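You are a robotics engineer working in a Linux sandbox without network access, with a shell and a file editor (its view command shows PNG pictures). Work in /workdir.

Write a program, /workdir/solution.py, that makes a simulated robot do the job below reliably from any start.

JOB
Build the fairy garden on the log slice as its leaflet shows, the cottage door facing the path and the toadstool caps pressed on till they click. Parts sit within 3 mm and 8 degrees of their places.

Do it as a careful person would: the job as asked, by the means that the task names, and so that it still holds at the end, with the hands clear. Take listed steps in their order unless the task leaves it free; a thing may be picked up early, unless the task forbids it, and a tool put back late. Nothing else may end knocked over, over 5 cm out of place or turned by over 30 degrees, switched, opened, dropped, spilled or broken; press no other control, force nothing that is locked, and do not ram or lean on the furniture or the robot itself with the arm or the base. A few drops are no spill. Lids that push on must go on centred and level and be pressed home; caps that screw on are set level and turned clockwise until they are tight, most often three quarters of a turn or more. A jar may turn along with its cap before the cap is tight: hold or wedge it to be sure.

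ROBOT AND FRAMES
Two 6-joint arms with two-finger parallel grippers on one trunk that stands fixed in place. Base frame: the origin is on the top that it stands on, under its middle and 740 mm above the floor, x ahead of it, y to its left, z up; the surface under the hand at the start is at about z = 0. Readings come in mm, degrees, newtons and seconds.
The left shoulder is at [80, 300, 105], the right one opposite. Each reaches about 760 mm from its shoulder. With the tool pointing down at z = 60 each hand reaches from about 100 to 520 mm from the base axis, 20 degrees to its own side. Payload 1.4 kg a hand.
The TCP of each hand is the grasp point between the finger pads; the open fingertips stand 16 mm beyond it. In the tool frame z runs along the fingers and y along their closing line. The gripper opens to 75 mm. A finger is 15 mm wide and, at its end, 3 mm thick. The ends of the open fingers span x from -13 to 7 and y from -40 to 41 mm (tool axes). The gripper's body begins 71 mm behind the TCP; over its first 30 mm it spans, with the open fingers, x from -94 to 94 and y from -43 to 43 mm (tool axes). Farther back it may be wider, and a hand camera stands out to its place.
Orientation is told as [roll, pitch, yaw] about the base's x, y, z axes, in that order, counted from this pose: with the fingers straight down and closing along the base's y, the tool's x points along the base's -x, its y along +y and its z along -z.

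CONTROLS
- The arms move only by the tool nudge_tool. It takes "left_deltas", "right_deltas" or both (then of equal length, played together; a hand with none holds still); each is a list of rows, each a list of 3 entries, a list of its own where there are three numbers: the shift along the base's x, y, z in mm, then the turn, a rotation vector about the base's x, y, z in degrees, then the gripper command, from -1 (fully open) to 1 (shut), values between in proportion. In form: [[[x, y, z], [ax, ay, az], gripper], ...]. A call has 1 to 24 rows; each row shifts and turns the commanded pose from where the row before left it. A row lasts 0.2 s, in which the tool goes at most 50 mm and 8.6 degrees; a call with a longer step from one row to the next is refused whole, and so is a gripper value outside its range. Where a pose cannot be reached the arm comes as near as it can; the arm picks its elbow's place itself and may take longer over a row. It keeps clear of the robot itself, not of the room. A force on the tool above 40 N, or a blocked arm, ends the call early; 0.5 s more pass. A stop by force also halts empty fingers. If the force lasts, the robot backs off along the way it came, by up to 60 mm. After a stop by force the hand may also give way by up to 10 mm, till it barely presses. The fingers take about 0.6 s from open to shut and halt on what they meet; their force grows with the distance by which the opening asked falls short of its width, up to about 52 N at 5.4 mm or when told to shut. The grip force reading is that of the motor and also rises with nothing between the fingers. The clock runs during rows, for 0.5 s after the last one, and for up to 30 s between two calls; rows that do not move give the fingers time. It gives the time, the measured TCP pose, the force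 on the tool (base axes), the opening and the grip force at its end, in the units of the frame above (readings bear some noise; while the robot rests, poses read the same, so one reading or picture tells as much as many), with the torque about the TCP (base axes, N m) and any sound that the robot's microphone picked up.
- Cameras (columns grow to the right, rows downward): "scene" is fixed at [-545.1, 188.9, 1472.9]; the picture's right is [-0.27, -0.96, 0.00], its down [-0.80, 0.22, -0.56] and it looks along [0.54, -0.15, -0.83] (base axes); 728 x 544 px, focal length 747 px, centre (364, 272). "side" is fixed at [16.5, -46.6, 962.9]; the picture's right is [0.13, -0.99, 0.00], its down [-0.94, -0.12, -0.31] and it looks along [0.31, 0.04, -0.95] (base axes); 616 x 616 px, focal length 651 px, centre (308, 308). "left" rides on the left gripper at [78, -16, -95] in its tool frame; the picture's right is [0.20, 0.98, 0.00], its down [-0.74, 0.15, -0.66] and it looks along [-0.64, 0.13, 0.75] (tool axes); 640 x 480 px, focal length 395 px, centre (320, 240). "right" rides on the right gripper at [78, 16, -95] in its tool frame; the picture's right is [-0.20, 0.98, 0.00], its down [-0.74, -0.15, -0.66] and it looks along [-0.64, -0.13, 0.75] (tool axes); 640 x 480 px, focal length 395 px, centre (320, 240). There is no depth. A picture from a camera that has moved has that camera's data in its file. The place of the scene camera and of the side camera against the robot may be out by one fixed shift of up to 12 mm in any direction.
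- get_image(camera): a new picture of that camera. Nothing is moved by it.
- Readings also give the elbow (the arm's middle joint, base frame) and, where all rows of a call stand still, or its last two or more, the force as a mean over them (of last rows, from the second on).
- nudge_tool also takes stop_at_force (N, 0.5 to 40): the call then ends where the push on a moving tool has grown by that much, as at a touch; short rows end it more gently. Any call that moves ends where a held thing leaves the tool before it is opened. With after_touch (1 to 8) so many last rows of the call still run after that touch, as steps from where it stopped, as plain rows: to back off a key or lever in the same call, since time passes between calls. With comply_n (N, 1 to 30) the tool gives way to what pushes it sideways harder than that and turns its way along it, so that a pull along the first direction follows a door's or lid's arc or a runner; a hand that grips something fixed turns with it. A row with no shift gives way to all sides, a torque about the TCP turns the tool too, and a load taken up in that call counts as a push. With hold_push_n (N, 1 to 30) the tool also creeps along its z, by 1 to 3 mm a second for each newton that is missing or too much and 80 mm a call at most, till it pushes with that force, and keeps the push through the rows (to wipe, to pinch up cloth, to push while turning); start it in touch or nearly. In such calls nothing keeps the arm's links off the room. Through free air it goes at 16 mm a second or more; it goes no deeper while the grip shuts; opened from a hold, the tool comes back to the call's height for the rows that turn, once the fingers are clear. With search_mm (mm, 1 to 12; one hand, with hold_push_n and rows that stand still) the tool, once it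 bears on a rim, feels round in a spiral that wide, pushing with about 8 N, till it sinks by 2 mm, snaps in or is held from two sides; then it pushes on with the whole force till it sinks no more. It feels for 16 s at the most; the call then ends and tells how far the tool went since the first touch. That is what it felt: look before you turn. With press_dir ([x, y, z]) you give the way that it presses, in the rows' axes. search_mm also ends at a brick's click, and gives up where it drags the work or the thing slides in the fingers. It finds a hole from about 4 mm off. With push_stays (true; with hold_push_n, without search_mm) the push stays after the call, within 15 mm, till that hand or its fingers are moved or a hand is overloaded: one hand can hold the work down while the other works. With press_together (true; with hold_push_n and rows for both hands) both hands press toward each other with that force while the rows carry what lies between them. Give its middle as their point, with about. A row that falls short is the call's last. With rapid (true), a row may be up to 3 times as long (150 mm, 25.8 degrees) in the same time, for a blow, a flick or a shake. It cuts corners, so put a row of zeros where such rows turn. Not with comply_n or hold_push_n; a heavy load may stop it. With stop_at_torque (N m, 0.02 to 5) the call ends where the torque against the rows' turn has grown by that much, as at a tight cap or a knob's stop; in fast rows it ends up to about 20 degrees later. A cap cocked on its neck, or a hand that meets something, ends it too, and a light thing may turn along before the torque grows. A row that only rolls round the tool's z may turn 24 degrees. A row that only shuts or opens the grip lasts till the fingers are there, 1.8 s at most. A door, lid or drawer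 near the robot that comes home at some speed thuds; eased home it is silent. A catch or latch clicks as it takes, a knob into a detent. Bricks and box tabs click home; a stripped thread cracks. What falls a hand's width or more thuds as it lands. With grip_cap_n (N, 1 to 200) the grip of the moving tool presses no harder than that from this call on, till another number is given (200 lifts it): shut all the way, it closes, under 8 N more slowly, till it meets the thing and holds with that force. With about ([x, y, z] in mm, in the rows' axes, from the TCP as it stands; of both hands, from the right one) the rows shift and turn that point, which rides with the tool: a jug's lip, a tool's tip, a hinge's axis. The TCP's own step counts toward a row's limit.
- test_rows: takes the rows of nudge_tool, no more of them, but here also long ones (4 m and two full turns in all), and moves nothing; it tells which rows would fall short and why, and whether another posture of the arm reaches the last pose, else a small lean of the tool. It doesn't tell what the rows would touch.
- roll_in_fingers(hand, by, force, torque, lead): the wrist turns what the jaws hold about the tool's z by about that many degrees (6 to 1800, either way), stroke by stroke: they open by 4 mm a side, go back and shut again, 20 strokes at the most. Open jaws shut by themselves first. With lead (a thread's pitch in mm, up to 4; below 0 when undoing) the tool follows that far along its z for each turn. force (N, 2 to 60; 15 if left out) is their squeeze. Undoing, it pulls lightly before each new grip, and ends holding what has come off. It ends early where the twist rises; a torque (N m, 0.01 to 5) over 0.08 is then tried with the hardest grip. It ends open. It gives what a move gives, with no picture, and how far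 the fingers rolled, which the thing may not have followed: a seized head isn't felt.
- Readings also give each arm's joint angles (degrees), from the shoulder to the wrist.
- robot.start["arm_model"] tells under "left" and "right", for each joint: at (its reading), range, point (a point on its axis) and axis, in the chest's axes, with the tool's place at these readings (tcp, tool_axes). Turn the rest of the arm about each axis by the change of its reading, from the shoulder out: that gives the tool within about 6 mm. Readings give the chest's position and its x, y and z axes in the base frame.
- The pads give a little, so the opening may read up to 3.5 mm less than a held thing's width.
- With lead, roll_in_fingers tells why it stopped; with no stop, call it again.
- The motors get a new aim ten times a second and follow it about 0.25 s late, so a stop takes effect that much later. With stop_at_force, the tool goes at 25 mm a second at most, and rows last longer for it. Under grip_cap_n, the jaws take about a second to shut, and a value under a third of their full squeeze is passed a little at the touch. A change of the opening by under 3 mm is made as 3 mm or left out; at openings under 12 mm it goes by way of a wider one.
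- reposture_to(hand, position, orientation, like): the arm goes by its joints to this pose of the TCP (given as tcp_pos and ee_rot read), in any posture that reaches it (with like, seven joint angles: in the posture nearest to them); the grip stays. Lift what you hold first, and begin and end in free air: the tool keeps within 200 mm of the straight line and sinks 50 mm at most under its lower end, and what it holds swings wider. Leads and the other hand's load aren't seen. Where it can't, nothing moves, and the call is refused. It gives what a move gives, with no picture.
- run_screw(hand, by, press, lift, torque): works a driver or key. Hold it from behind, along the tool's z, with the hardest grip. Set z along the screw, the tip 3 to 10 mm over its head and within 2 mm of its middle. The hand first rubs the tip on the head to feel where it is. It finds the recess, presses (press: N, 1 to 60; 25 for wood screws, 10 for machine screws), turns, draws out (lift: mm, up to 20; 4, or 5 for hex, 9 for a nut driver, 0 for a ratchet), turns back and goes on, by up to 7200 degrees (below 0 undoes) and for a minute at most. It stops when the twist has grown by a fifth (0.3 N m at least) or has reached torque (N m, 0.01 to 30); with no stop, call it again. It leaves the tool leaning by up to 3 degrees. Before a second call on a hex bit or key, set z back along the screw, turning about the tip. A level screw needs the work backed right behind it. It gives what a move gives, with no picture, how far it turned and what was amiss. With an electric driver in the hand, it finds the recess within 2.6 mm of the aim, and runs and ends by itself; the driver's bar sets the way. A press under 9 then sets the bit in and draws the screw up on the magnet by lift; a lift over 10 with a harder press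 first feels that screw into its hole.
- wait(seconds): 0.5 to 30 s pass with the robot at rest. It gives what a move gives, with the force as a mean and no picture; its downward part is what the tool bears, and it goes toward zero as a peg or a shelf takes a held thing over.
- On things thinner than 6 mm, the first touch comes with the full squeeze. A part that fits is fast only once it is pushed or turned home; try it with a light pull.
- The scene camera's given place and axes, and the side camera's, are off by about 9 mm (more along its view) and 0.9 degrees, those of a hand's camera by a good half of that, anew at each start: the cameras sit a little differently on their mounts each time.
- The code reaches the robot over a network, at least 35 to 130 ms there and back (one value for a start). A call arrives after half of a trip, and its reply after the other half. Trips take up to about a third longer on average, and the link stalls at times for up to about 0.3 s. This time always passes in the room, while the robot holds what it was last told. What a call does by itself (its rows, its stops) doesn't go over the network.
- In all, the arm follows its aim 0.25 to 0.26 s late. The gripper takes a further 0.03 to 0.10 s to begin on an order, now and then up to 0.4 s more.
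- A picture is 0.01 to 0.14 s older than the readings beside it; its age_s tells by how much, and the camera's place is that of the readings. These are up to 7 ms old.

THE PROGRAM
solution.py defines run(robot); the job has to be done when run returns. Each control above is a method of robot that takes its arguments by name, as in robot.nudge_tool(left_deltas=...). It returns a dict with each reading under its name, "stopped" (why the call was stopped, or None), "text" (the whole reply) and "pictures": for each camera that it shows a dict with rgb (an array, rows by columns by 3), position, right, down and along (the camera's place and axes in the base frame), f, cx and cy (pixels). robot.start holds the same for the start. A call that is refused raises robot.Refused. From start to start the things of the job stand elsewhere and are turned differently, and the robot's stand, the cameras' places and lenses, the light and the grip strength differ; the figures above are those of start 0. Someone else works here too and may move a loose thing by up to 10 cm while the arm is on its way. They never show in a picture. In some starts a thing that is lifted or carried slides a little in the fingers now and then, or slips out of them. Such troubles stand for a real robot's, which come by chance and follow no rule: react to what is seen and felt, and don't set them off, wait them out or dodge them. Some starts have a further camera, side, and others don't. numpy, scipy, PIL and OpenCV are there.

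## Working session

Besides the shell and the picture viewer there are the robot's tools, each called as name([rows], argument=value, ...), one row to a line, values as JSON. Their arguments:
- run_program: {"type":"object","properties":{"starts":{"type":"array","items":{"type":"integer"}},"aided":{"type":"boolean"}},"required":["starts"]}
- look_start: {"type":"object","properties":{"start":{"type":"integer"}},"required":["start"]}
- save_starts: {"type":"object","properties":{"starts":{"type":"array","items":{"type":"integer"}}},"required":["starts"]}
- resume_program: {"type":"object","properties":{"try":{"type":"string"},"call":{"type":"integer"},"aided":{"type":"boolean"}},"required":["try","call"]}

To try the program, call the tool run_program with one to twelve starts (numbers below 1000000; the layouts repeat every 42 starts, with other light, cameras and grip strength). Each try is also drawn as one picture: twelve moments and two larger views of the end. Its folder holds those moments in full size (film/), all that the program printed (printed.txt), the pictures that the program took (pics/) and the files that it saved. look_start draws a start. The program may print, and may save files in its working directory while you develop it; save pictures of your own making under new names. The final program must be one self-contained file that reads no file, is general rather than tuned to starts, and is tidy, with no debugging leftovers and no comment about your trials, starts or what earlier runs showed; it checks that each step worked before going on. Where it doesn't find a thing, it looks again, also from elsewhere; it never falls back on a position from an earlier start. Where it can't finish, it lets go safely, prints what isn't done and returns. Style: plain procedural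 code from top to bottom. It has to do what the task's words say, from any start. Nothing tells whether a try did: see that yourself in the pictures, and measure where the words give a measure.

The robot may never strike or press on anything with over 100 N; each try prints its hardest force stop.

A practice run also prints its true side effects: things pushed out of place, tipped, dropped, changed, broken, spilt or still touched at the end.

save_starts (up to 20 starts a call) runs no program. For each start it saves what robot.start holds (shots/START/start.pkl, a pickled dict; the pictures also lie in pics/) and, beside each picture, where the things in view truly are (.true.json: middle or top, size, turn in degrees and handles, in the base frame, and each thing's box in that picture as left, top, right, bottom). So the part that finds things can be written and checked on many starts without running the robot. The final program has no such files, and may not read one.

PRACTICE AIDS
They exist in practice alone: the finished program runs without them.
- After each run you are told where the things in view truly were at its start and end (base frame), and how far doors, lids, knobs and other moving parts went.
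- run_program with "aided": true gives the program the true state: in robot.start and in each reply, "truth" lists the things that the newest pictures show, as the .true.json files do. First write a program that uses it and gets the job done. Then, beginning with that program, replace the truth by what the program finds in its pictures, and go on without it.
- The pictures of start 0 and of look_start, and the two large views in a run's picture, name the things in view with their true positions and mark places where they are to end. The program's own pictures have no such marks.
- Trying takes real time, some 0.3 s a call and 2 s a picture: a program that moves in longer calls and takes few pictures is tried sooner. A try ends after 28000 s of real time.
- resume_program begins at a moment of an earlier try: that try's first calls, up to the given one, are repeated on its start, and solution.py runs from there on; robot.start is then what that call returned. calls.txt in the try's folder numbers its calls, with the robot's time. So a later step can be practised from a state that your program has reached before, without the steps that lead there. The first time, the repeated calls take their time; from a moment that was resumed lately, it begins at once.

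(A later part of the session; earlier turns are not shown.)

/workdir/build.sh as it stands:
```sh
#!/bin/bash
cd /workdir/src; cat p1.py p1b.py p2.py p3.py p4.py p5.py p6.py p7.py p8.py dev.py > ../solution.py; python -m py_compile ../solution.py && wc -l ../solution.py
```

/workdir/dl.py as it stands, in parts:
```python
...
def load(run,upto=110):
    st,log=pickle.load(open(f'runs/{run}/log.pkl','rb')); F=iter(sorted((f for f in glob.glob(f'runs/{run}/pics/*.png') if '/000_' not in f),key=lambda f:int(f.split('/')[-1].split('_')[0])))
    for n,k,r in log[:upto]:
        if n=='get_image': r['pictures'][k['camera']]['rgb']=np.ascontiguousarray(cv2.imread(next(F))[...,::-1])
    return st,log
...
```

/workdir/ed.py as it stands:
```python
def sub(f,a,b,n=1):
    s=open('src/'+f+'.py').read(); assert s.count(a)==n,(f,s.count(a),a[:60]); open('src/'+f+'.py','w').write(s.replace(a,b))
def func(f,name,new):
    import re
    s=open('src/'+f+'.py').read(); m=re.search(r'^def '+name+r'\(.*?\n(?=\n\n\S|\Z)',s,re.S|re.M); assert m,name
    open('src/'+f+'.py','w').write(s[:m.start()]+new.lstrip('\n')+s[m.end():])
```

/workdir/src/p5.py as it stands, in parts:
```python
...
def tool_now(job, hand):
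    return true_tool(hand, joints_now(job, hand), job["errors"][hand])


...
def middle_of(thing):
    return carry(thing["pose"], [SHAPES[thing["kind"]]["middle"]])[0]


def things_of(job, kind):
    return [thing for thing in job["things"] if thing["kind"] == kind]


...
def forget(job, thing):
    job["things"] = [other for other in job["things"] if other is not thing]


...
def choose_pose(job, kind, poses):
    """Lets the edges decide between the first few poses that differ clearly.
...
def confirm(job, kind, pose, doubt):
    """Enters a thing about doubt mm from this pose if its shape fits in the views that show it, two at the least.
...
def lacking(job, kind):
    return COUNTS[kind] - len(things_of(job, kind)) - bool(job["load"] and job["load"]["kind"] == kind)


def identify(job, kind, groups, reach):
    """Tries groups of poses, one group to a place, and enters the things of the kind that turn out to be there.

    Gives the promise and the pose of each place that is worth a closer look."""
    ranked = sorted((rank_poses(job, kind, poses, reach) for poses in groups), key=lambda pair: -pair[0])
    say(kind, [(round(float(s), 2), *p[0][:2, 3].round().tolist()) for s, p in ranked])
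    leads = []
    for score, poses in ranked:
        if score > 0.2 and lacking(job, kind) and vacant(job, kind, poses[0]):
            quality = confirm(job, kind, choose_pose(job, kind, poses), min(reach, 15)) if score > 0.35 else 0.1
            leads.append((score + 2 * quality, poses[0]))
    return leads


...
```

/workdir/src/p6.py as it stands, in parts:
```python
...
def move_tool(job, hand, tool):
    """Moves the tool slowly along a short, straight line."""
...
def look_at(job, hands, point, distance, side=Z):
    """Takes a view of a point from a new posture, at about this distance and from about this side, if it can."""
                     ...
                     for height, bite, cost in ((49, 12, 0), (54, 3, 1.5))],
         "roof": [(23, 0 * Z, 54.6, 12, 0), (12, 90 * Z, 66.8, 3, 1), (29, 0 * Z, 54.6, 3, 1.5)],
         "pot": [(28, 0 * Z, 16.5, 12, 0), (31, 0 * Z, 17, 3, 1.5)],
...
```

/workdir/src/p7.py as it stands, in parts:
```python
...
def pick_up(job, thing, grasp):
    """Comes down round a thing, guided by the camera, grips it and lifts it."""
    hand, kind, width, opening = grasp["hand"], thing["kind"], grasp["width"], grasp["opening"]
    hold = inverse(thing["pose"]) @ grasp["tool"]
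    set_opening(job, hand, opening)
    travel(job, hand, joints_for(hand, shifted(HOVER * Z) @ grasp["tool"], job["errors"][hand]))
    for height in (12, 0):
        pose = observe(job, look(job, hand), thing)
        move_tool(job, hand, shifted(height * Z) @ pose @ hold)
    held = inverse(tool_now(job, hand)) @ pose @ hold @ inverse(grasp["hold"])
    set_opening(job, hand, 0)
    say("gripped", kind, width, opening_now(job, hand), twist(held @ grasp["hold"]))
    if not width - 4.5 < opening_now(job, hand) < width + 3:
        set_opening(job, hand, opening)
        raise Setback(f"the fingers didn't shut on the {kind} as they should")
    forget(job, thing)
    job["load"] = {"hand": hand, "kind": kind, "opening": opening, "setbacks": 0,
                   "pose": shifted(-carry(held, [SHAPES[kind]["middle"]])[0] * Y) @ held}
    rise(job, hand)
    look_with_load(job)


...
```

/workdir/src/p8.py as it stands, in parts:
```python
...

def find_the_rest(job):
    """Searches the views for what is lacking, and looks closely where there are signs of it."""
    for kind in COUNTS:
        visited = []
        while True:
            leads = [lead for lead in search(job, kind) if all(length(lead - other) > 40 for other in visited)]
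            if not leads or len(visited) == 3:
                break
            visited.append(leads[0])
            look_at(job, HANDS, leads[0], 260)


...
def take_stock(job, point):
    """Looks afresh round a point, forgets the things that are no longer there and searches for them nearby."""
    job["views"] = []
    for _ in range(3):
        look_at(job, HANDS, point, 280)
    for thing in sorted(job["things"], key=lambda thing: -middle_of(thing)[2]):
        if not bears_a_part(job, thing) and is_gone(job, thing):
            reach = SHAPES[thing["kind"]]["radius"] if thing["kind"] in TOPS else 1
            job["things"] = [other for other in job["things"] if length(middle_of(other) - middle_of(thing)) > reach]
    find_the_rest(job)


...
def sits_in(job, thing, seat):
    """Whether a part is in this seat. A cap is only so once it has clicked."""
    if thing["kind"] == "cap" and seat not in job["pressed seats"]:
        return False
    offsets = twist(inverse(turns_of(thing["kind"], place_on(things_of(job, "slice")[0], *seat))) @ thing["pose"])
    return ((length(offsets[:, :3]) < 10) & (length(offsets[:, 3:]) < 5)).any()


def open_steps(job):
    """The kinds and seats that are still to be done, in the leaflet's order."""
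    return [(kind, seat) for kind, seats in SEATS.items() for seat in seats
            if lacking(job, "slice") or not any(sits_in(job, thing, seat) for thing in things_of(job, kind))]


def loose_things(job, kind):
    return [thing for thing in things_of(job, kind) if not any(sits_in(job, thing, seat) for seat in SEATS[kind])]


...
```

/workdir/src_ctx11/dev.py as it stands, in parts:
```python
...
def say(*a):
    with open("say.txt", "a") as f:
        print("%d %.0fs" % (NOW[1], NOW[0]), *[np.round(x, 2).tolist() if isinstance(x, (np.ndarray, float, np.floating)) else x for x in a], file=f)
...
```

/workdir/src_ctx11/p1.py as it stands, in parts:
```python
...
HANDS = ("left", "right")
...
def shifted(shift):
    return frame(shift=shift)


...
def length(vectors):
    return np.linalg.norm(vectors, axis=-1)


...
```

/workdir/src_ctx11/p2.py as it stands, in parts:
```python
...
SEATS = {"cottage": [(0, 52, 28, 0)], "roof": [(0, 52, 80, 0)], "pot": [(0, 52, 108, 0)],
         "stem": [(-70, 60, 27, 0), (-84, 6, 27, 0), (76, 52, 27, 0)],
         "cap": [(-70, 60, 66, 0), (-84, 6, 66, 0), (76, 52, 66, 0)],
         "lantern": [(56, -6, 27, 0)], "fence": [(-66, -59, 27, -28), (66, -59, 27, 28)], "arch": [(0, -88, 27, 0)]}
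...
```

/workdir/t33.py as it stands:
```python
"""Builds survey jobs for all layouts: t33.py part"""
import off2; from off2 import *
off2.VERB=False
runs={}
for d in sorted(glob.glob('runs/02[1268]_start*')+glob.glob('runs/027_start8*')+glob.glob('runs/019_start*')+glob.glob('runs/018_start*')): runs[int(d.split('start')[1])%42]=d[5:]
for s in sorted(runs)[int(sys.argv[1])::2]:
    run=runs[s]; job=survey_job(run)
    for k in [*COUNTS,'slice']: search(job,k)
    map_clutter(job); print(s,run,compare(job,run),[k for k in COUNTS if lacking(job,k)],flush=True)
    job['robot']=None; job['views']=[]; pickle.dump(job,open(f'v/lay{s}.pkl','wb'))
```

```bash
cd /workdir; python - <<'E'
from ed import *
sub('p5','''            quality = confirm(job, kind, choose_pose(job, kind, poses), min(reach, 15)) if score > 0.35 else 0.1
''','''            quality = confirm(job, kind, choose_pose(job, kind, poses), max(reach / 3, 5)) if score > 0.35 else 0.1
''')
E
./build.sh; sed -i "s/compare(job,run),\[k/[x for x in compare(job,run) if 'holder' not in x and 'dyaw -179' not in x and 'dyaw 179' not in x],[k/" t33.py; (python t33.py 0 > a.log 2>&1 & python t33.py 1 > b.log 2>&1; wait); cat a.log b.log | sort -n | cut -c1-220
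```

```text
1964 ../solution.py
0 026_start840000 ['gauge 11.8 0.23 err 0.4/2.5'] []
1 026_start840001 ['gauge 6.7 0.47 err 0.5/0.9'] []
2 026_start840002 ['gauge 5.3 0.26 err 0.6/1.0'] []
3 027_start840003 ['gauge 6.7 0.61 err 0.7/1.3'] []
4 026_start420004 ['gauge 11.9 1.38 err 0.6/1.3', 'MISS toadstool stem [166.0, 374.0, 8.0]'] ['stem']
5 026_start840005 ['gauge 7.3 -0.25 err 0.5/1.5'] []
6 026_start840006 ['gauge 3.3 0.02 err 0.4/0.7'] []
7 026_start840007 ['gauge 5.6 -0.81 err 0.8/1.5'] []
8 027_start840008 ['gauge 3.4 0.21 err 0.6/1.1'] []
9 027_start840009 ['gauge 9.8 0.93 err 0.5/0.9'] []
10 027_start840010 ['gauge 6.7 -0.01 err 0.7/1.7'] []
11 027_start840011 ['gauge 10.6 -0.52 err 0.4/0.9'] []
12 026_start420012 ['gauge 12.7 -0.83 err 0.7/1.2'] []
13 026_start840013 ['gauge 6.7 0.73 err 0.6/1.3'] []
14 027_start840014 ['gauge 2.5 0.59 err 0.4/1.1'] []
15 026_start840015 ['gauge 7.0 0.02 err 0.6/1.4'] []
16 027_start840016 ['gauge 10.8 1.29 err 0.9/1.3'] []
17 027_start840017 ['gauge 5.2 0.20 err 0.5/1.3'] []
18 027_start840018 ['gauge 1.9 -0.12 err 0.6/1.3'] []
19 027_start840019 ['gauge 6.5 0.31 err 0.7/1.7'] []
20 027_start840020 ['gauge 11.5 -0.58 err 0.4/1.0'] []
21 026_start420021 ['gauge 3.9 0.08 err 0.5/1.5'] []
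22 028_start840022 ['gauge 13.2 0.56 err 0.5/1.1'] []
23 028_start840023 ['gauge 3.0 0.20 err 0.5/0.9'] []
24 028_start840024 ['gauge 7.6 0.71 err 0.4/1.8'] []
25 028_start840025 ['gauge 6.8 0.71 err 0.6/1.1'] []
26 026_start700040 ['gauge 3.7 -0.19 err 0.8/1.8'] []
27 028_start840027 ['gauge 2.4 -0.20 err 0.4/1.4'] []
28 028_start840028 ['gauge 6.4 -0.38 err 0.6/1.3'] []
29 028_start840029 ['gauge 6.2 -0.33 err 0.4/1.3'] []
30 028_start840030 ['gauge 15.6 1.02 err 0.7/1.6'] []
31 028_start840031 ['gauge 6.4 -0.47 err 0.8/1.0'] []
32 028_start840032 ['gauge 3.2 0.35 err 0.5/1.5'] []
33 028_start840033 ['gauge 7.2 0.74 err 0.7/1.6'] []
34 028_start840034 ['gauge 2.5 0.20 err 0.6/1.5'] []
35 022_start420035 ['gauge 7.2 1.55 err 0.9/1.8', 'MISS toadstool cap [15.0, 417.0, 10.0]'] ['cap']
36 019_start36 ['gauge 4.0 -0.88 err 0.8/1.8'] []
37 021_start37 ['gauge 5.5 -0.58 err 0.8/1.4'] []
38 021_start38 ['gauge 6.0 -0.44 err 0.3/1.0', 'MISS toadstool stem [310.0, 306.0, 8.0]'] ['stem']
39 021_start39 ['gauge 9.0 0.40 err 0.7/1.6'] []
40 021_start40 ['gauge 3.6 0.04 err 0.8/1.3'] []
41 021_start83 ['gauge 1.8 0.52 err 0.4/0.8', 'MISS toadstool stem [-65.0, -55.0, 24.0]'] ['stem']
```

```bash
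cd /workdir; awk '$1>=140 && $1<=275' runs/028_start840030/say.txt | grep -v "follow\|stock [sfcpal]" | cut -c1-200 | head -70
```

```text
141 220s load cottage 0.69 336 [-0.0, 0.0, 0.0, -0.0, 0.0, -0.0] 43.0
141 220s observe slice 0.42 0.54 0.38 475 [0.15, -0.2, 0.24, 0.48, 0.51, 0.3]
141 220s seated cottage [0.59, 0.42, -0.03] 0.28
146 225s observe cottage 0.64 0.74 0.75 350 [0.25, -0.02, 0.17, 0.77, 1.17, -1.34]
146 225s ====== roof (0, 52, 80, 0)
146 225s door [0.2, 0.0, 0.1, 0.0]
147 225s travel left [[36.0, 5.0, 98.0, 52.0, 101.0, -47.0]]
151 234s door [2.1, 0.0, 0.1, 0.0]
151 234s ====== roof (0, 52, 80, 0)
151 234s plan [222.71, -212.19, 19.2] left 1.78 66.8 24.0 [0.0, 0.0, 0.0] True
154 236s travel left [[44.0, 7.0, 85.0, 54.0, 100.0, -56.0], [73.0, 51.0, 43.0, 64.0, 97.0, 27.0]]
159 244s observe roof 0.47 0.51 0.93 475 [0.12, -0.11, 0.04, -4.68, -2.23, 2.4]
163 247s observe roof 0.47 0.49 0.97 489 [0.25, 0.21, -0.06, -3.54, -1.36, 1.89]
166 250s gripped roof 66.8 0.0 [0.01, 0.31, 0.16, 2.79, 2.23, 3.18]
167 252s SETBACK the fingers didn't shut on the roof as they should
170 254s travel left [[58.0, 30.0, 69.0, 63.0, 65.0, 99.0]]
174 260s travel left [[82.0, 28.0, 73.0, 60.0, 102.0, -111.0]]
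180 273s travel left [[-20.0, -35.0, 95.0, 80.0, 90.0, 0.0]]
183 284s travel right [[2.0, -32.0, 126.0, 81.0, 77.0, 84.0]]
186 289s stock roof 0.48 [(0.64, 1.0), (0.46, 1.0), (0.42, 1.0)]
186 289s ====== roof (0, 52, 80, 0)
186 289s plan [221.33, -213.11, 19.2] left 3.34 66.8 33.0 [0.0, 0.0, 0.0] True
188 291s travel right [[-20.0, -35.0, 95.0, 80.0, 90.0, 0.0]]
190 295s travel left [[75.0, 40.0, 66.0, 44.0, 101.0, 27.0]]
194 306s observe roof 0.21 0.26 1.0 486 [-1.43, 0.47, 0.85, -4.01, -5.67, 6.21]
194 306s SETBACK the roof isn't where it was
197 308s travel left [[84.0, 30.0, 62.0, 71.0, 107.0, -112.0]]
202 317s travel left [[57.0, 36.0, 60.0, 70.0, 63.0, 100.0]]
208 330s travel left [[60.0, 18.0, 94.0, 41.0, 69.0, 110.0]]
211 333s stock roof 0.42 [(0.29, 1.0), (0.5, 1.0), (0.54, 1.0)]
211 333s ====== roof (0, 52, 80, 0)
211 333s plan [221.33, -213.11, 19.2] left 4.61 66.8 42.0 [0.0, 0.0, 0.0] True
214 336s travel left [[62.0, 19.0, 88.0, 45.0, 80.0, 101.0], [76.0, 32.0, 82.0, 27.0, 106.0, 26.0]]
218 343s observe roof 0.24 0.28 0.93 479 [-1.62, 0.66, 0.27, -4.22, -6.55, 4.88]
218 343s SETBACK the roof isn't where it was
222 346s travel left [[65.0, 23.0, 74.0, 51.0, 89.0, 83.0], [60.0, 30.0, 71.0, 61.0, 70.0, 108.0]]
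227 353s travel left [[88.0, 24.0, 70.0, 65.0, 113.0, -109.0]]
233 367s travel left [[-20.0, -35.0, 95.0, 80.0, 90.0, 0.0]]
236 377s travel right [[8.0, -36.0, 126.0, 82.0, 80.0, 80.0]]
239 382s stock roof 0.44 [(0.46, 1.0), (0.41, 1.0), (0.5, 1.0)]
239 382s ====== roof (0, 52, 80, 0)
239 382s plan [221.33, -213.11, 19.2] right 1.06 54.6 -0.0 [0.0, 0.0, 0.0] False
241 387s travel right [[28.0, -7.0, 125.0, 66.0, 88.0, -9.0]]
244 393s observe roof 0.28 0.33 0.99 410 [-1.47, 0.8, 1.02, -3.34, -10.38, -1.66]
248 396s observe roof 0.51 0.53 0.95 397 [-0.55, -0.52, 1.57, -3.7, -10.75, 1.27]
251 399s gripped roof 54.6 53.2 [-0.01, -0.34, -0.03, 0.25, 0.67, -0.58]
255 403s load roof 0.72 397 [-0.24, -1.17, -0.13, 0.86, 0.47, -1.87] 53.2
257 403s travel right [[73.0, 1.0, 104.0, 73.0, 99.0, -57.0], [82.0, 19.0, 97.0, 67.0, 89.0, -95.0]]
261 412s load roof 0.7 398 [-0.0, -0.0, 0.0, -0.0, 0.0, -0.0] 53.2
270 420s observe roof 0.72 0.75 0.98 410 [0.16, 1.29, 0.13, 0.48, 1.33, 3.93]
270 420s ====== roof (0, 52, 80, 0)
270 420s plan [150.35, 60.69, 19.2] left 2.18 66.8 21.0 [0.0, 0.0, 0.0] True
272 422s travel right [[-20.0, -35.0, 95.0, 80.0, 90.0, 0.0]]
275 432s travel left [[69.0, -13.0, 129.0, 45.0, 80.0, -14.0]]
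```

```bash
cd /workdir; python fv.py 028_start840030 159,163,174,194,244,248 320
```

```text
Traceback (most recent call last):
  File "/workdir/fv.py", line 45, in <module>
    mont([overlay(group(F,i),crop,max(1,480//crop) if crop else 1) for i in idx],min(len(idx),2 if len(idx)==4 else 3),'v/a.png',idx,1 if crop or len(idx)<5 else .8)
          ~~~~~~~^^^^^^^^^^^^^^^^^^^^^^^^^^^^^^^^^^^^^^^^^^^^^^^^^
  File "/workdir/fv.py", line 26, in overlay
    v=viewof(fs[-1]); im=v['smooth'].copy(); im[v['bins']==HIDDEN]=im[v['bins']==HIDDEN]*0.85
             ~~^^^^
IndexError: list index out of range
```

View /workdir/v/a.png

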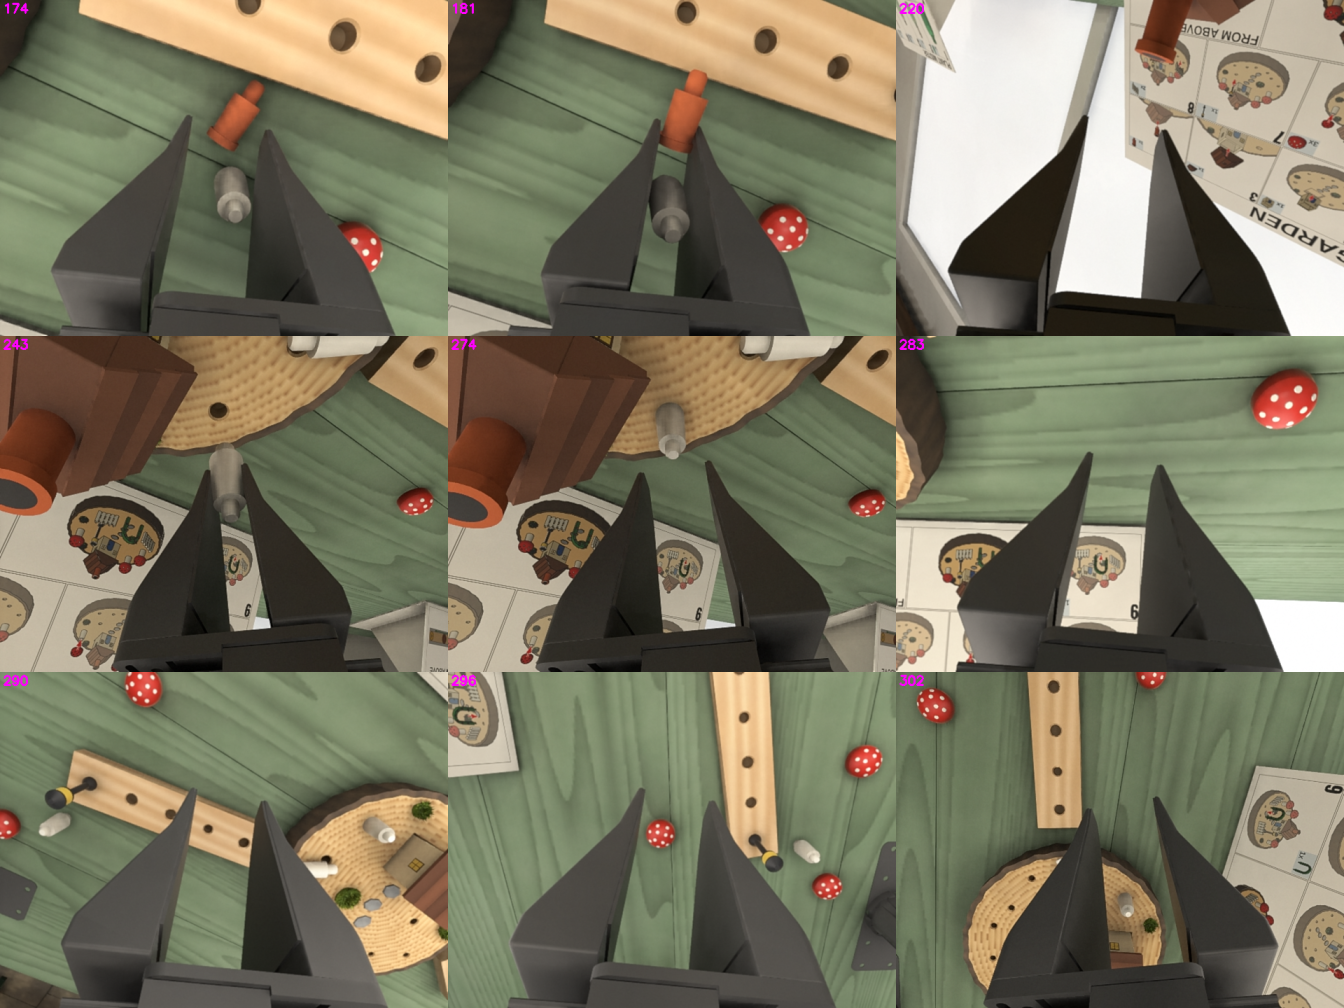

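```bash
cd /workdir; python fv.py 028_start840030 159,163,194,218,244,248 440
```

```text
(no output)
```

View /workdir/v/a.png

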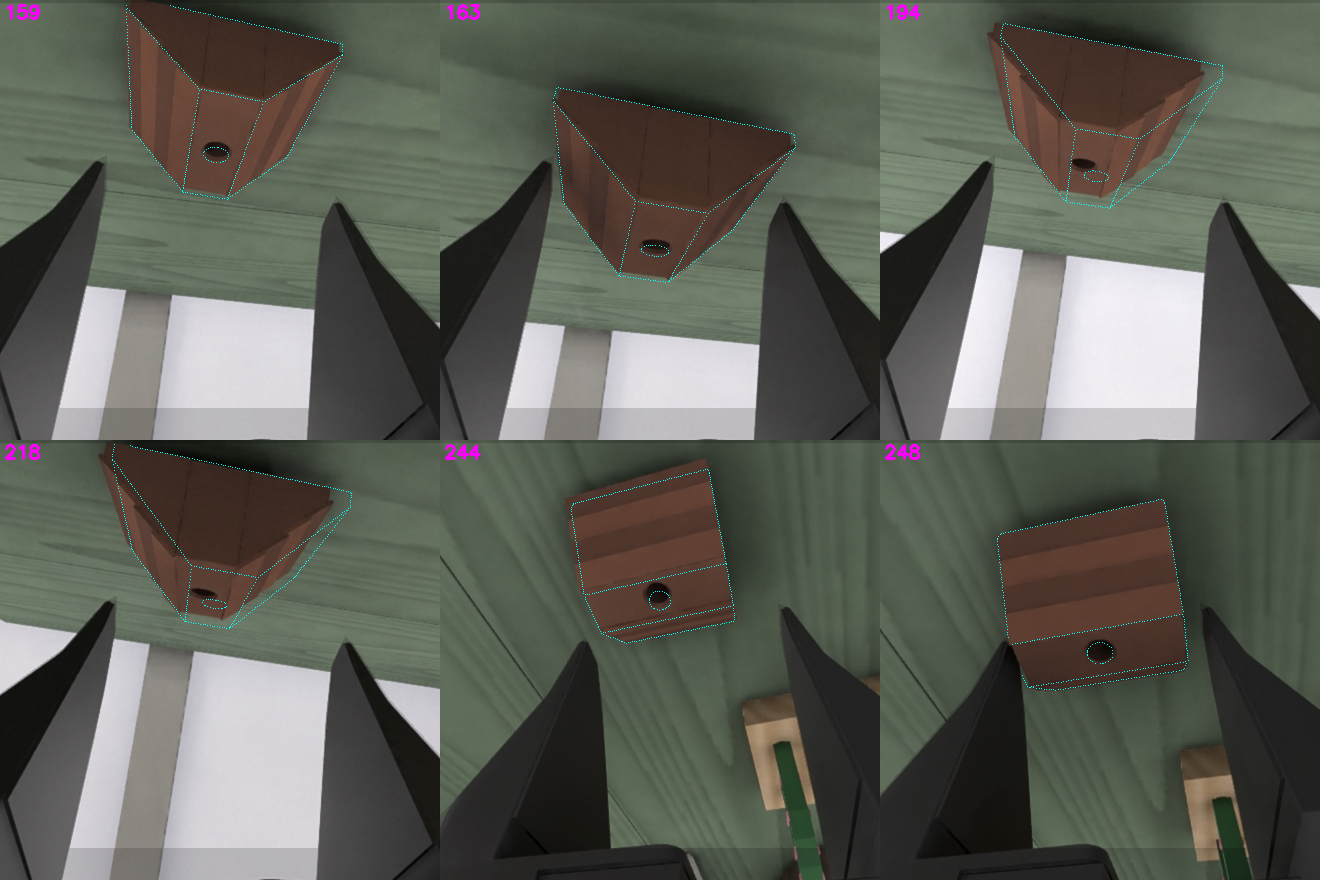

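```bash
cd /workdir; cat > t38.py <<'E'
import glob,re,numpy as np,collections
R=[]
for d in sorted(glob.glob('runs/02[6-9]_start*')+glob.glob('runs/03*_start*')):
    for l in open(d+'/say.txt'):
        m=re.match(r'(\d+) \d+s gripped (\w+) (\S+) (\S+) (\[.*\])',l)
        if m: R.append((d[5:],int(m[1]),m[2],float(m[3]),float(m[4]),np.array(eval(m[5]))))
O=np.array([r[5] for r in R]); print(len(R),np.percentile(abs(O),[50,90,99,100],axis=0).round(1))
for r in R:
    if np.linalg.norm(r[5][3:])>3 or not r[3]-3<r[4]<r[3]+1: print(r)
print(collections.Counter((r[2],r[3]) for r in R))
E
python t38.py; cat runs/02[6-8]_start*/say.txt | grep SETBACK | cut -d' ' -f4- | sort | uniq -c | sort -rn
```

```text
472 [[0.1 0.1 0.1 0.6 0.5 0.7]
 [0.3 0.4 0.3 1.5 1.1 1.9]
 [0.5 0.6 0.5 3.8 1.9 4.3]
 [0.7 0.8 0.6 6.6 2.2 5.7]]
('026_start420012', 732, 'fence', 6.8, 6.1, array([-0.14,  0.2 ,  0.09, -0.26,  1.86, -3.09]))
('026_start420021', 505, 'lantern', 15.5, 14.3, array([ 0.14,  0.27,  0.07,  1.33, -0.02,  2.85]))
('026_start840000', 151, 'roof', 66.8, 64.9, array([ 0.18, -0.29, -0.02, -2.63, -2.09, -3.92]))
('026_start840000', 678, 'fence', 52.0, 50.8, array([ 0.69, -0.66, -0.29, -2.7 ,  0.04, -5.67]))
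('026_start840002', 506, 'cap', 32.0, 30.4, array([ 0.26,  0.19,  0.05,  2.03, -1.26,  3.56]))
('026_start840002', 862, 'stem', 15.0, 0.0, array([ 0.11, -0.14, -0.02, -1.68, -0.16,  0.04]))
('026_start840007', 374, 'stem', 16.0, 14.3, array([-0.11,  0.27,  0.01,  4.1 , -0.82,  3.89]))
('026_start840013', 300, 'stem', 16.0, 14.4, array([-0.32,  0.06,  0.38,  0.92,  1.27,  3.66]))
('026_start840013', 746, 'arch', 10.0, 9.0, array([-0.29,  0.04,  0.13, -0.12,  0.47, -3.02]))
('026_start840015', 394, 'stem', 16.0, 14.4, array([ 0.04,  0.44, -0.16,  3.63, -0.66,  1.85]))
('027_start840003', 141, 'cottage', 50.0, 53.0, array([-0.09,  0.17, -0.  , -0.92, -0.09,  0.32]))
('027_start840009', 642, 'arch', 52.0, 50.9, array([ 0.02,  0.46, -0.15,  1.21,  0.6 ,  2.95]))
('027_start840014', 732, 'arch', 52.0, 51.1, array([-0.01, -0.11, -0.  , -1.37, -1.26, -3.08]))
('027_start840020', 456, 'cap', 32.0, 31.1, array([ 0.01,  0.03,  0.08,  1.96, -0.44,  4.7 ]))
('027_start840020', 500, 'cap', 32.0, 30.8, array([0.16, 0.47, 0.08, 5.01, 0.17, 4.45]))
('028_start840022', 186, 'pot', 16.5, 14.7, array([-0.52, -0.44,  0.03, -6.31,  1.03, -4.9 ]))
('028_start840022', 332, 'stem', 16.0, 15.3, array([-0.12, -0.7 , -0.07, -3.3 ,  0.79, -4.73]))
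('028_start840023', 355, 'stem', 16.0, 15.2, array([ 0.51, -0.12, -0.22, -1.13, -1.89, -3.2 ]))
('028_start840024', 356, 'stem', 16.0, 14.1, array([-0.11,  0.62, -0.18,  6.62,  0.45,  4.17]))
('028_start840027', 89, 'cottage', 50.0, 49.0, array([-0.15, -0.27,  0.12, -1.54,  0.9 , -3.3 ]))
('028_start840029', 433, 'cap', 32.0, 31.2, array([ 0.21, -0.31, -0.01,  2.24, -0.8 ,  3.22]))
('028_start840030', 166, 'roof', 66.8, 0.0, array([0.01, 0.31, 0.16, 2.79, 2.23, 3.18]))
('028_start840030', 425, 'stem', 16.0, 14.5, array([ 0.18,  0.46, -0.24,  1.55, -0.61,  3.65]))
('028_start840030', 476, 'stem', 16.0, 15.5, array([-0.17, -0.56, -0.33, -5.87, -0.48, -3.68]))
('028_start840030', 567, 'cap', 32.0, 30.8, array([-0.05, -0.01,  0.31,  1.78, -0.19,  3.06]))
('028_start840030', 632, 'cap', 32.0, 30.8, array([ 0.03,  0.05,  0.12,  1.65, -0.96,  2.32]))
('028_start840031', 414, 'cap', 32.0, 31.0, array([-0.04,  0.3 ,  0.09,  1.38, -0.91,  3.25]))
('028_start840032', 451, 'cap', 32.0, 31.2, array([ 0.01,  0.22, -0.08,  1.78,  0.57,  4.17]))
('028_start840032', 544, 'fence', 52.0, 51.0, array([ 0.33, -0.26,  0.15, -1.71, -0.88, -2.74]))
Counter({('stem', 16.0): 113, ('cap', 32.0): 110, ('pot', 16.5): 35, ('lantern', 15.5): 33, ('fence', 6.8): 33, ('fence', 52.0): 33, ('roof', 54.6): 30, ('arch', 52.0): 26, ('cottage', 50.0): 22, ('cottage', 44.0): 17, ('arch', 10.0): 8, ('roof', 66.8): 8, ('stem', 15.0): 3, ('pot', 17.0): 1})
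     16 a stem wasn't found
      6 a lantern wasn't found
      5 the stem isn't where it was
      5 the right arm would meet the robot itself
      5 the cap isn't where it was
      4 the left arm would meet the robot itself
      4 a move of the left hand ended early: out of reach
      3 the stem slipped out of the fingers
      3 a move of the right hand ended early: out of reach
      2 the roof isn't where it was
      1 the log slice wasn't found
      1 the fingers didn't shut on the stem as they should
      1 the fingers didn't shut on the roof as they should
      1 the cottage slipped out of the fingers
      1 the cap slipped out of the fingers
      1 the cap can neither be gripped nor pushed where it is
      1 a move of the right hand ended early: stopped in row 1 (right hand): the force on the tool passed its limit at 40 N (the readings are from after the stop); the commanded pose is now the measured one
```

```bash
cd /workdir; cat > t39.py <<'E'
import pickle,numpy as np
np.set_printoptions(suppress=True,precision=1,linewidth=200)
for run,i in [('028_start840022',186),('028_start840024',356),('027_start840020',500),('028_start840030',166),('028_start840030',476),('026_start840000',678),('028_start840032',451)]:
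    log=pickle.load(open(f'runs/{run}/log.pkl','rb'))[1]; k=log[i-1][1]; h=list(k)[0].split('_')[0]
    print(run,i,h,np.array(log[i-1][2][h+'_joint angles']))
    last=None
    for n,k,r in log[i-11:i]:
        if n in('nudge_tool','wait'):
            p=np.array(r[h+'_tcp_pos']); 
            if last is not None: print('   ',n,len(k.get(h+'_deltas',[])),np.sum([x[0] for x in k.get(h+'_deltas',[[[0,0,0]]])],0),'went',p-last,np.array(r[h+'_contact_force']))
            last=p
E
python t39.py
```

```text
028_start840022 186 right [ 65.9  58.6   0.   45.3  33.5 104.2  15.9]
    wait 0 [0 0 0] went [ 0.1 -0.1 -0.9] [-0.3  0.7 -0.3]
    wait 0 [0 0 0] went [0. 0. 0.] [ 0.8  0.1 -0.4]
    nudge_tool 6 [ -4.9   1.9 -27.9] went [ -5.2   2.9 -19.9] [0.5 0.3 0. ]
    wait 0 [0 0 0] went [ 0.  -0.1 -0.1] [-0.3 -0.2 -0.3]
    nudge_tool 4 [ -0.3  -1.  -20.4] went [ -0.6  -2.7 -28.4] [1.9 1.5 0.3]
    nudge_tool 4 [0. 0. 0.] went [0.1 0.  1.2] [ 0.2 -0.1 -0.2]
028_start840024 356 left [ 2.6 64.3  0.  38.8 24.8 88.3 -4.7]
    wait 0 [0 0 0] went [0. 0. 0.] [ 0.7 -0.4  0. ]
    nudge_tool 6 [  2.8   2.8 -29.2] went [  2.3   2.6 -27.7] [ 1.1  0.1 -0.1]
    wait 0 [0 0 0] went [ 0.   0.  -0.2] [ 0.5  0.5 -0.6]
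    wait 0 [0 0 0] went [-0.1  0.   0. ] [ 0.8 -0.8 -0.9]
    nudge_tool 3 [  0.9  -0.1 -13.8] went [ 1.7 -0.6 -6. ] [-6.2  0.2 -0.8]
    nudge_tool 4 [0. 0. 0.] went [ 0.6  1.8 -2.9] [1.  0.4 1.1]
027_start840020 500 right [61.3 54.2  0.  49.3 48.3 92.2  4.2]
    nudge_tool 14 [  -6.4  268.8 -154.9] went [  -4.9  269.4 -150.9] [1.7 3.6 0.2]
    wait 0 [0 0 0] went [ 0.1 -0.1 -0.5] [ 0.1  0.1 -0.1]
    nudge_tool 6 [ -2.4   0.2 -33.6] went [ -3.6  -1.2 -39.1] [1.5 0.9 0.4]
    wait 0 [0 0 0] went [ 0.   0.  -0.2] [1.5 1.4 0.3]
    nudge_tool 3 [ 2.   3.  -7.7] went [ 3.4  4.9 -1.4] [ 0.   0.5 -0.7]
    nudge_tool 4 [0. 0. 0.] went [ 0.1  0.4 -1. ] [-0.6 -0.3  0.9]
028_start840030 166 left [74.  49.7  0.  50.3 54.7 97.7 27.6]
    wait 0 [0 0 0] went [ 0.1  0.  -0.1] [-0.3  0.5 -0.2]
    wait 0 [0 0 0] went [-0.1  0.  -0.1] [0.7 0.  0.3]
    nudge_tool 6 [ -4.5  -1.2 -29.8] went [ -2.4   0.4 -34.1] [ 0.8 -1.3  0. ]
    wait 0 [0 0 0] went [ 0.   0.  -0.1] [ 0.3 -0.7  0.2]
    nudge_tool 3 [-2.5 -1.4 -7.5] went [-3.3 -3.7 -3.4] [-0.3  1.6 -0.5]
    nudge_tool 4 [0. 0. 0.] went [  3.2 -10.6  22.6] [0.6 1.5 4. ]
028_start840030 476 left [-25.9  51.5   0.   58.2  32.7  86.9   1.4]
    nudge_tool 16 [  91.8  289.  -213.5] went [  90.9  289.4 -210.7] [-1.9 -0.3  0.4]
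    wait 0 [0 0 0] went [ 0.  -0.1  0.2] [-0.2  0.1  0.8]
    nudge_tool 6 [ -1.4  -0.1 -33.2] went [  0.5   2.  -33.3] [ 0.2  0.9 -0.4]
    wait 0 [0 0 0] went [0.  0.  0.1] [-0.1  0.2 -0.9]
    nudge_tool 3 [ -1.7  -2.4 -12.2] went [ -4.   -2.8 -18.7] [1.  1.1 0.5]
    nudge_tool 4 [0. 0. 0.] went [ 0.  -0.1 -0.2] [0.9 0.4 0.8]
026_start840000 678 right [  7.   48.1   0.   54.   56.4  73.  -37.1]
    wait 0 [0 0 0] went [-0.1  0.1 -0.3] [ 0.9 -0.1  0.8]
    nudge_tool 6 [ -0.1  -1.2 -34.2] went [ -0.8  -0.6 -35.4] [-3.7  0.1 -1.7]
    wait 0 [0 0 0] went [0.3 0.  1.5] [-0.4  0.4 -0.4]
    wait 0 [0 0 0] went [0. 0. 0.] [ 0.   0.  -0.2]
    nudge_tool 3 [ -0.6  -0.3 -12.9] went [ -0.7  -0.4 -19.4] [ 2.5  0.1 -0.2]
    nudge_tool 4 [0. 0. 0.] went [0.5 0.  6.2] [-0.3  0.2 -0.3]
028_start840032 451 right [58.1 52.5  0.  50.4 63.3 88.3 -6.5]
    wait 0 [0 0 0] went [-0.5  0.3  0.5] [-0.7  0.6  0.1]
    nudge_tool 7 [ -1.6   2.3 -35.2] went [ -1.3   1.4 -38.8] [1.5 1.7 0.5]
    wait 0 [0 0 0] went [-0.2 -0.1 -0.4] [ 0.7  0.2 -0.3]
    wait 0 [0 0 0] went [0. 0. 0.] [0.3 0.6 0.6]
    nudge_tool 3 [ 0.7  2.1 -9. ] went [ 1.6  2.5 -4.5] [-0.4  0.5  0.9]
    nudge_tool 4 [0. 0. 0.] went [-0.4  0.  -3. ] [0.3 0.3 0.2]
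```

```bash
cd /workdir; python - <<'E'
from ed import *
sub('p7','''        move_tool(job, hand, shifted(height * Z) @ pose @ hold)
    held =''','''        move_tool(job, hand, shifted(height * Z) @ pose @ hold)
    for _ in range(3):
        if 2.5 < length((pose @ hold - tool_now(job, hand))[:3, 3]) < 10:
            say("again", (pose @ hold - tool_now(job, hand))[:3, 3])
            move_tool(job, hand, pose @ hold)
    held =''')
sub('p6','(12, 90 * Z, 66.8, 3, 1)','(12, 90 * Z, 66.8, 6.5, 1)')
sub('p8','''    """Looks afresh round a point, forgets the things that are no longer there and searches for them nearby."""
''','''    """Looks afresh round a point, forgets the things that are no longer there and searches for them nearby.

    Loose parts right at the point may have been nudged, so they are found anew in any case."""
''')
sub('p8','''        look_at(job, HANDS, point, 280)
    for thing in sorted''','''        look_at(job, HANDS, point, 280)
    for thing in [thing for kind in SEATS for thing in loose_things(job, kind)]:
        if length((middle_of(thing) - point)[:2]) < 30 and not lacking(job, "slice"):
            forget(job, thing)
    for thing in sorted''')
sub('p8','''    if thing["kind"] == "cap" and seat not in job["pressed seats"]:
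''','''    if lacking(job, "slice") or thing["kind"] == "cap" and seat not in job["pressed seats"]:
''')
sub('p8','''            if lacking(job, "slice") or not any(sits_in(job, thing, seat) for thing in things_of(job, kind))]''','''            if not any(sits_in(job, thing, seat) for thing in things_of(job, kind))]''')
sub('p8',''' < 30 and not lacking(job, "slice"):''',''' < 30:''')
E
./build.sh; python t34.py src '(0,30,7,14)'
```

```text
1973 ../solution.py
0 12s cot:1.3 roo:2.3 pot:0.6 ste:0.8 ste:0.4 ste:0.9 cap:0.6 cap:0.5 cap:1.1 lan:0.5 fen:0.6 fen:0.7 arc:1.6
30 6s cot:2.2 roo:1.8 pot:0.9 ste:1.2 ste:0.4 ste:1.8 cap:1.0 cap:0.7 cap:1.7 lan:1.4 fen:0.4 fen:0.4 arc:0.6
7 12s cot:1.7 roo:1.9 pot:0.9 ste:0.9 ste:0.4 ste:2.6 cap:0.8 cap:0.6 cap:0.5 lan:1.0 fen:0.6 fen:0.4 arc:0.6
14 6s cot:0.8 roo:2.4 pot:0.6 ste:0.7 ste:0.4 ste:0.4 cap:0.5 cap:0.8 cap:1.1 lan:0.7 fen:0.4 fen:1.1 arc:0.5
```

```bash
cd /workdir; python - <<'E'
from ed import *
blk='''    for thing in [thing for kind in SEATS for thing in loose_things(job, kind)]:
        if length((middle_of(thing) - point)[:2]) < 30:
            forget(job, thing)
'''
sub('p8',blk,'')
sub('p8','''> reach]
    find_the_rest(job)''','''> reach]
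'''+blk+'''    find_the_rest(job)''')
E
./build.sh; sed -n '/^def take_stock/,/^def check_door/p' src/p8.py
```

```text
1973 ../solution.py
def take_stock(job, point):
    """Looks afresh round a point, forgets the things that are no longer there and searches for them nearby.

    Loose parts right at the point may have been nudged, so they are found anew in any case."""
    job["views"] = []
    for _ in range(3):
        look_at(job, HANDS, point, 280)
    for thing in sorted(job["things"], key=lambda thing: -middle_of(thing)[2]):
        if not bears_a_part(job, thing) and is_gone(job, thing):
            reach = SHAPES[thing["kind"]]["radius"] if thing["kind"] in TOPS else 1
            job["things"] = [other for other in job["things"] if length(middle_of(other) - middle_of(thing)) > reach]
    for thing in [thing for kind in SEATS for thing in loose_things(job, kind)]:
        if length((middle_of(thing) - point)[:2]) < 30:
            forget(job, thing)
    find_the_rest(job)


def check_door(job, cottage):
```

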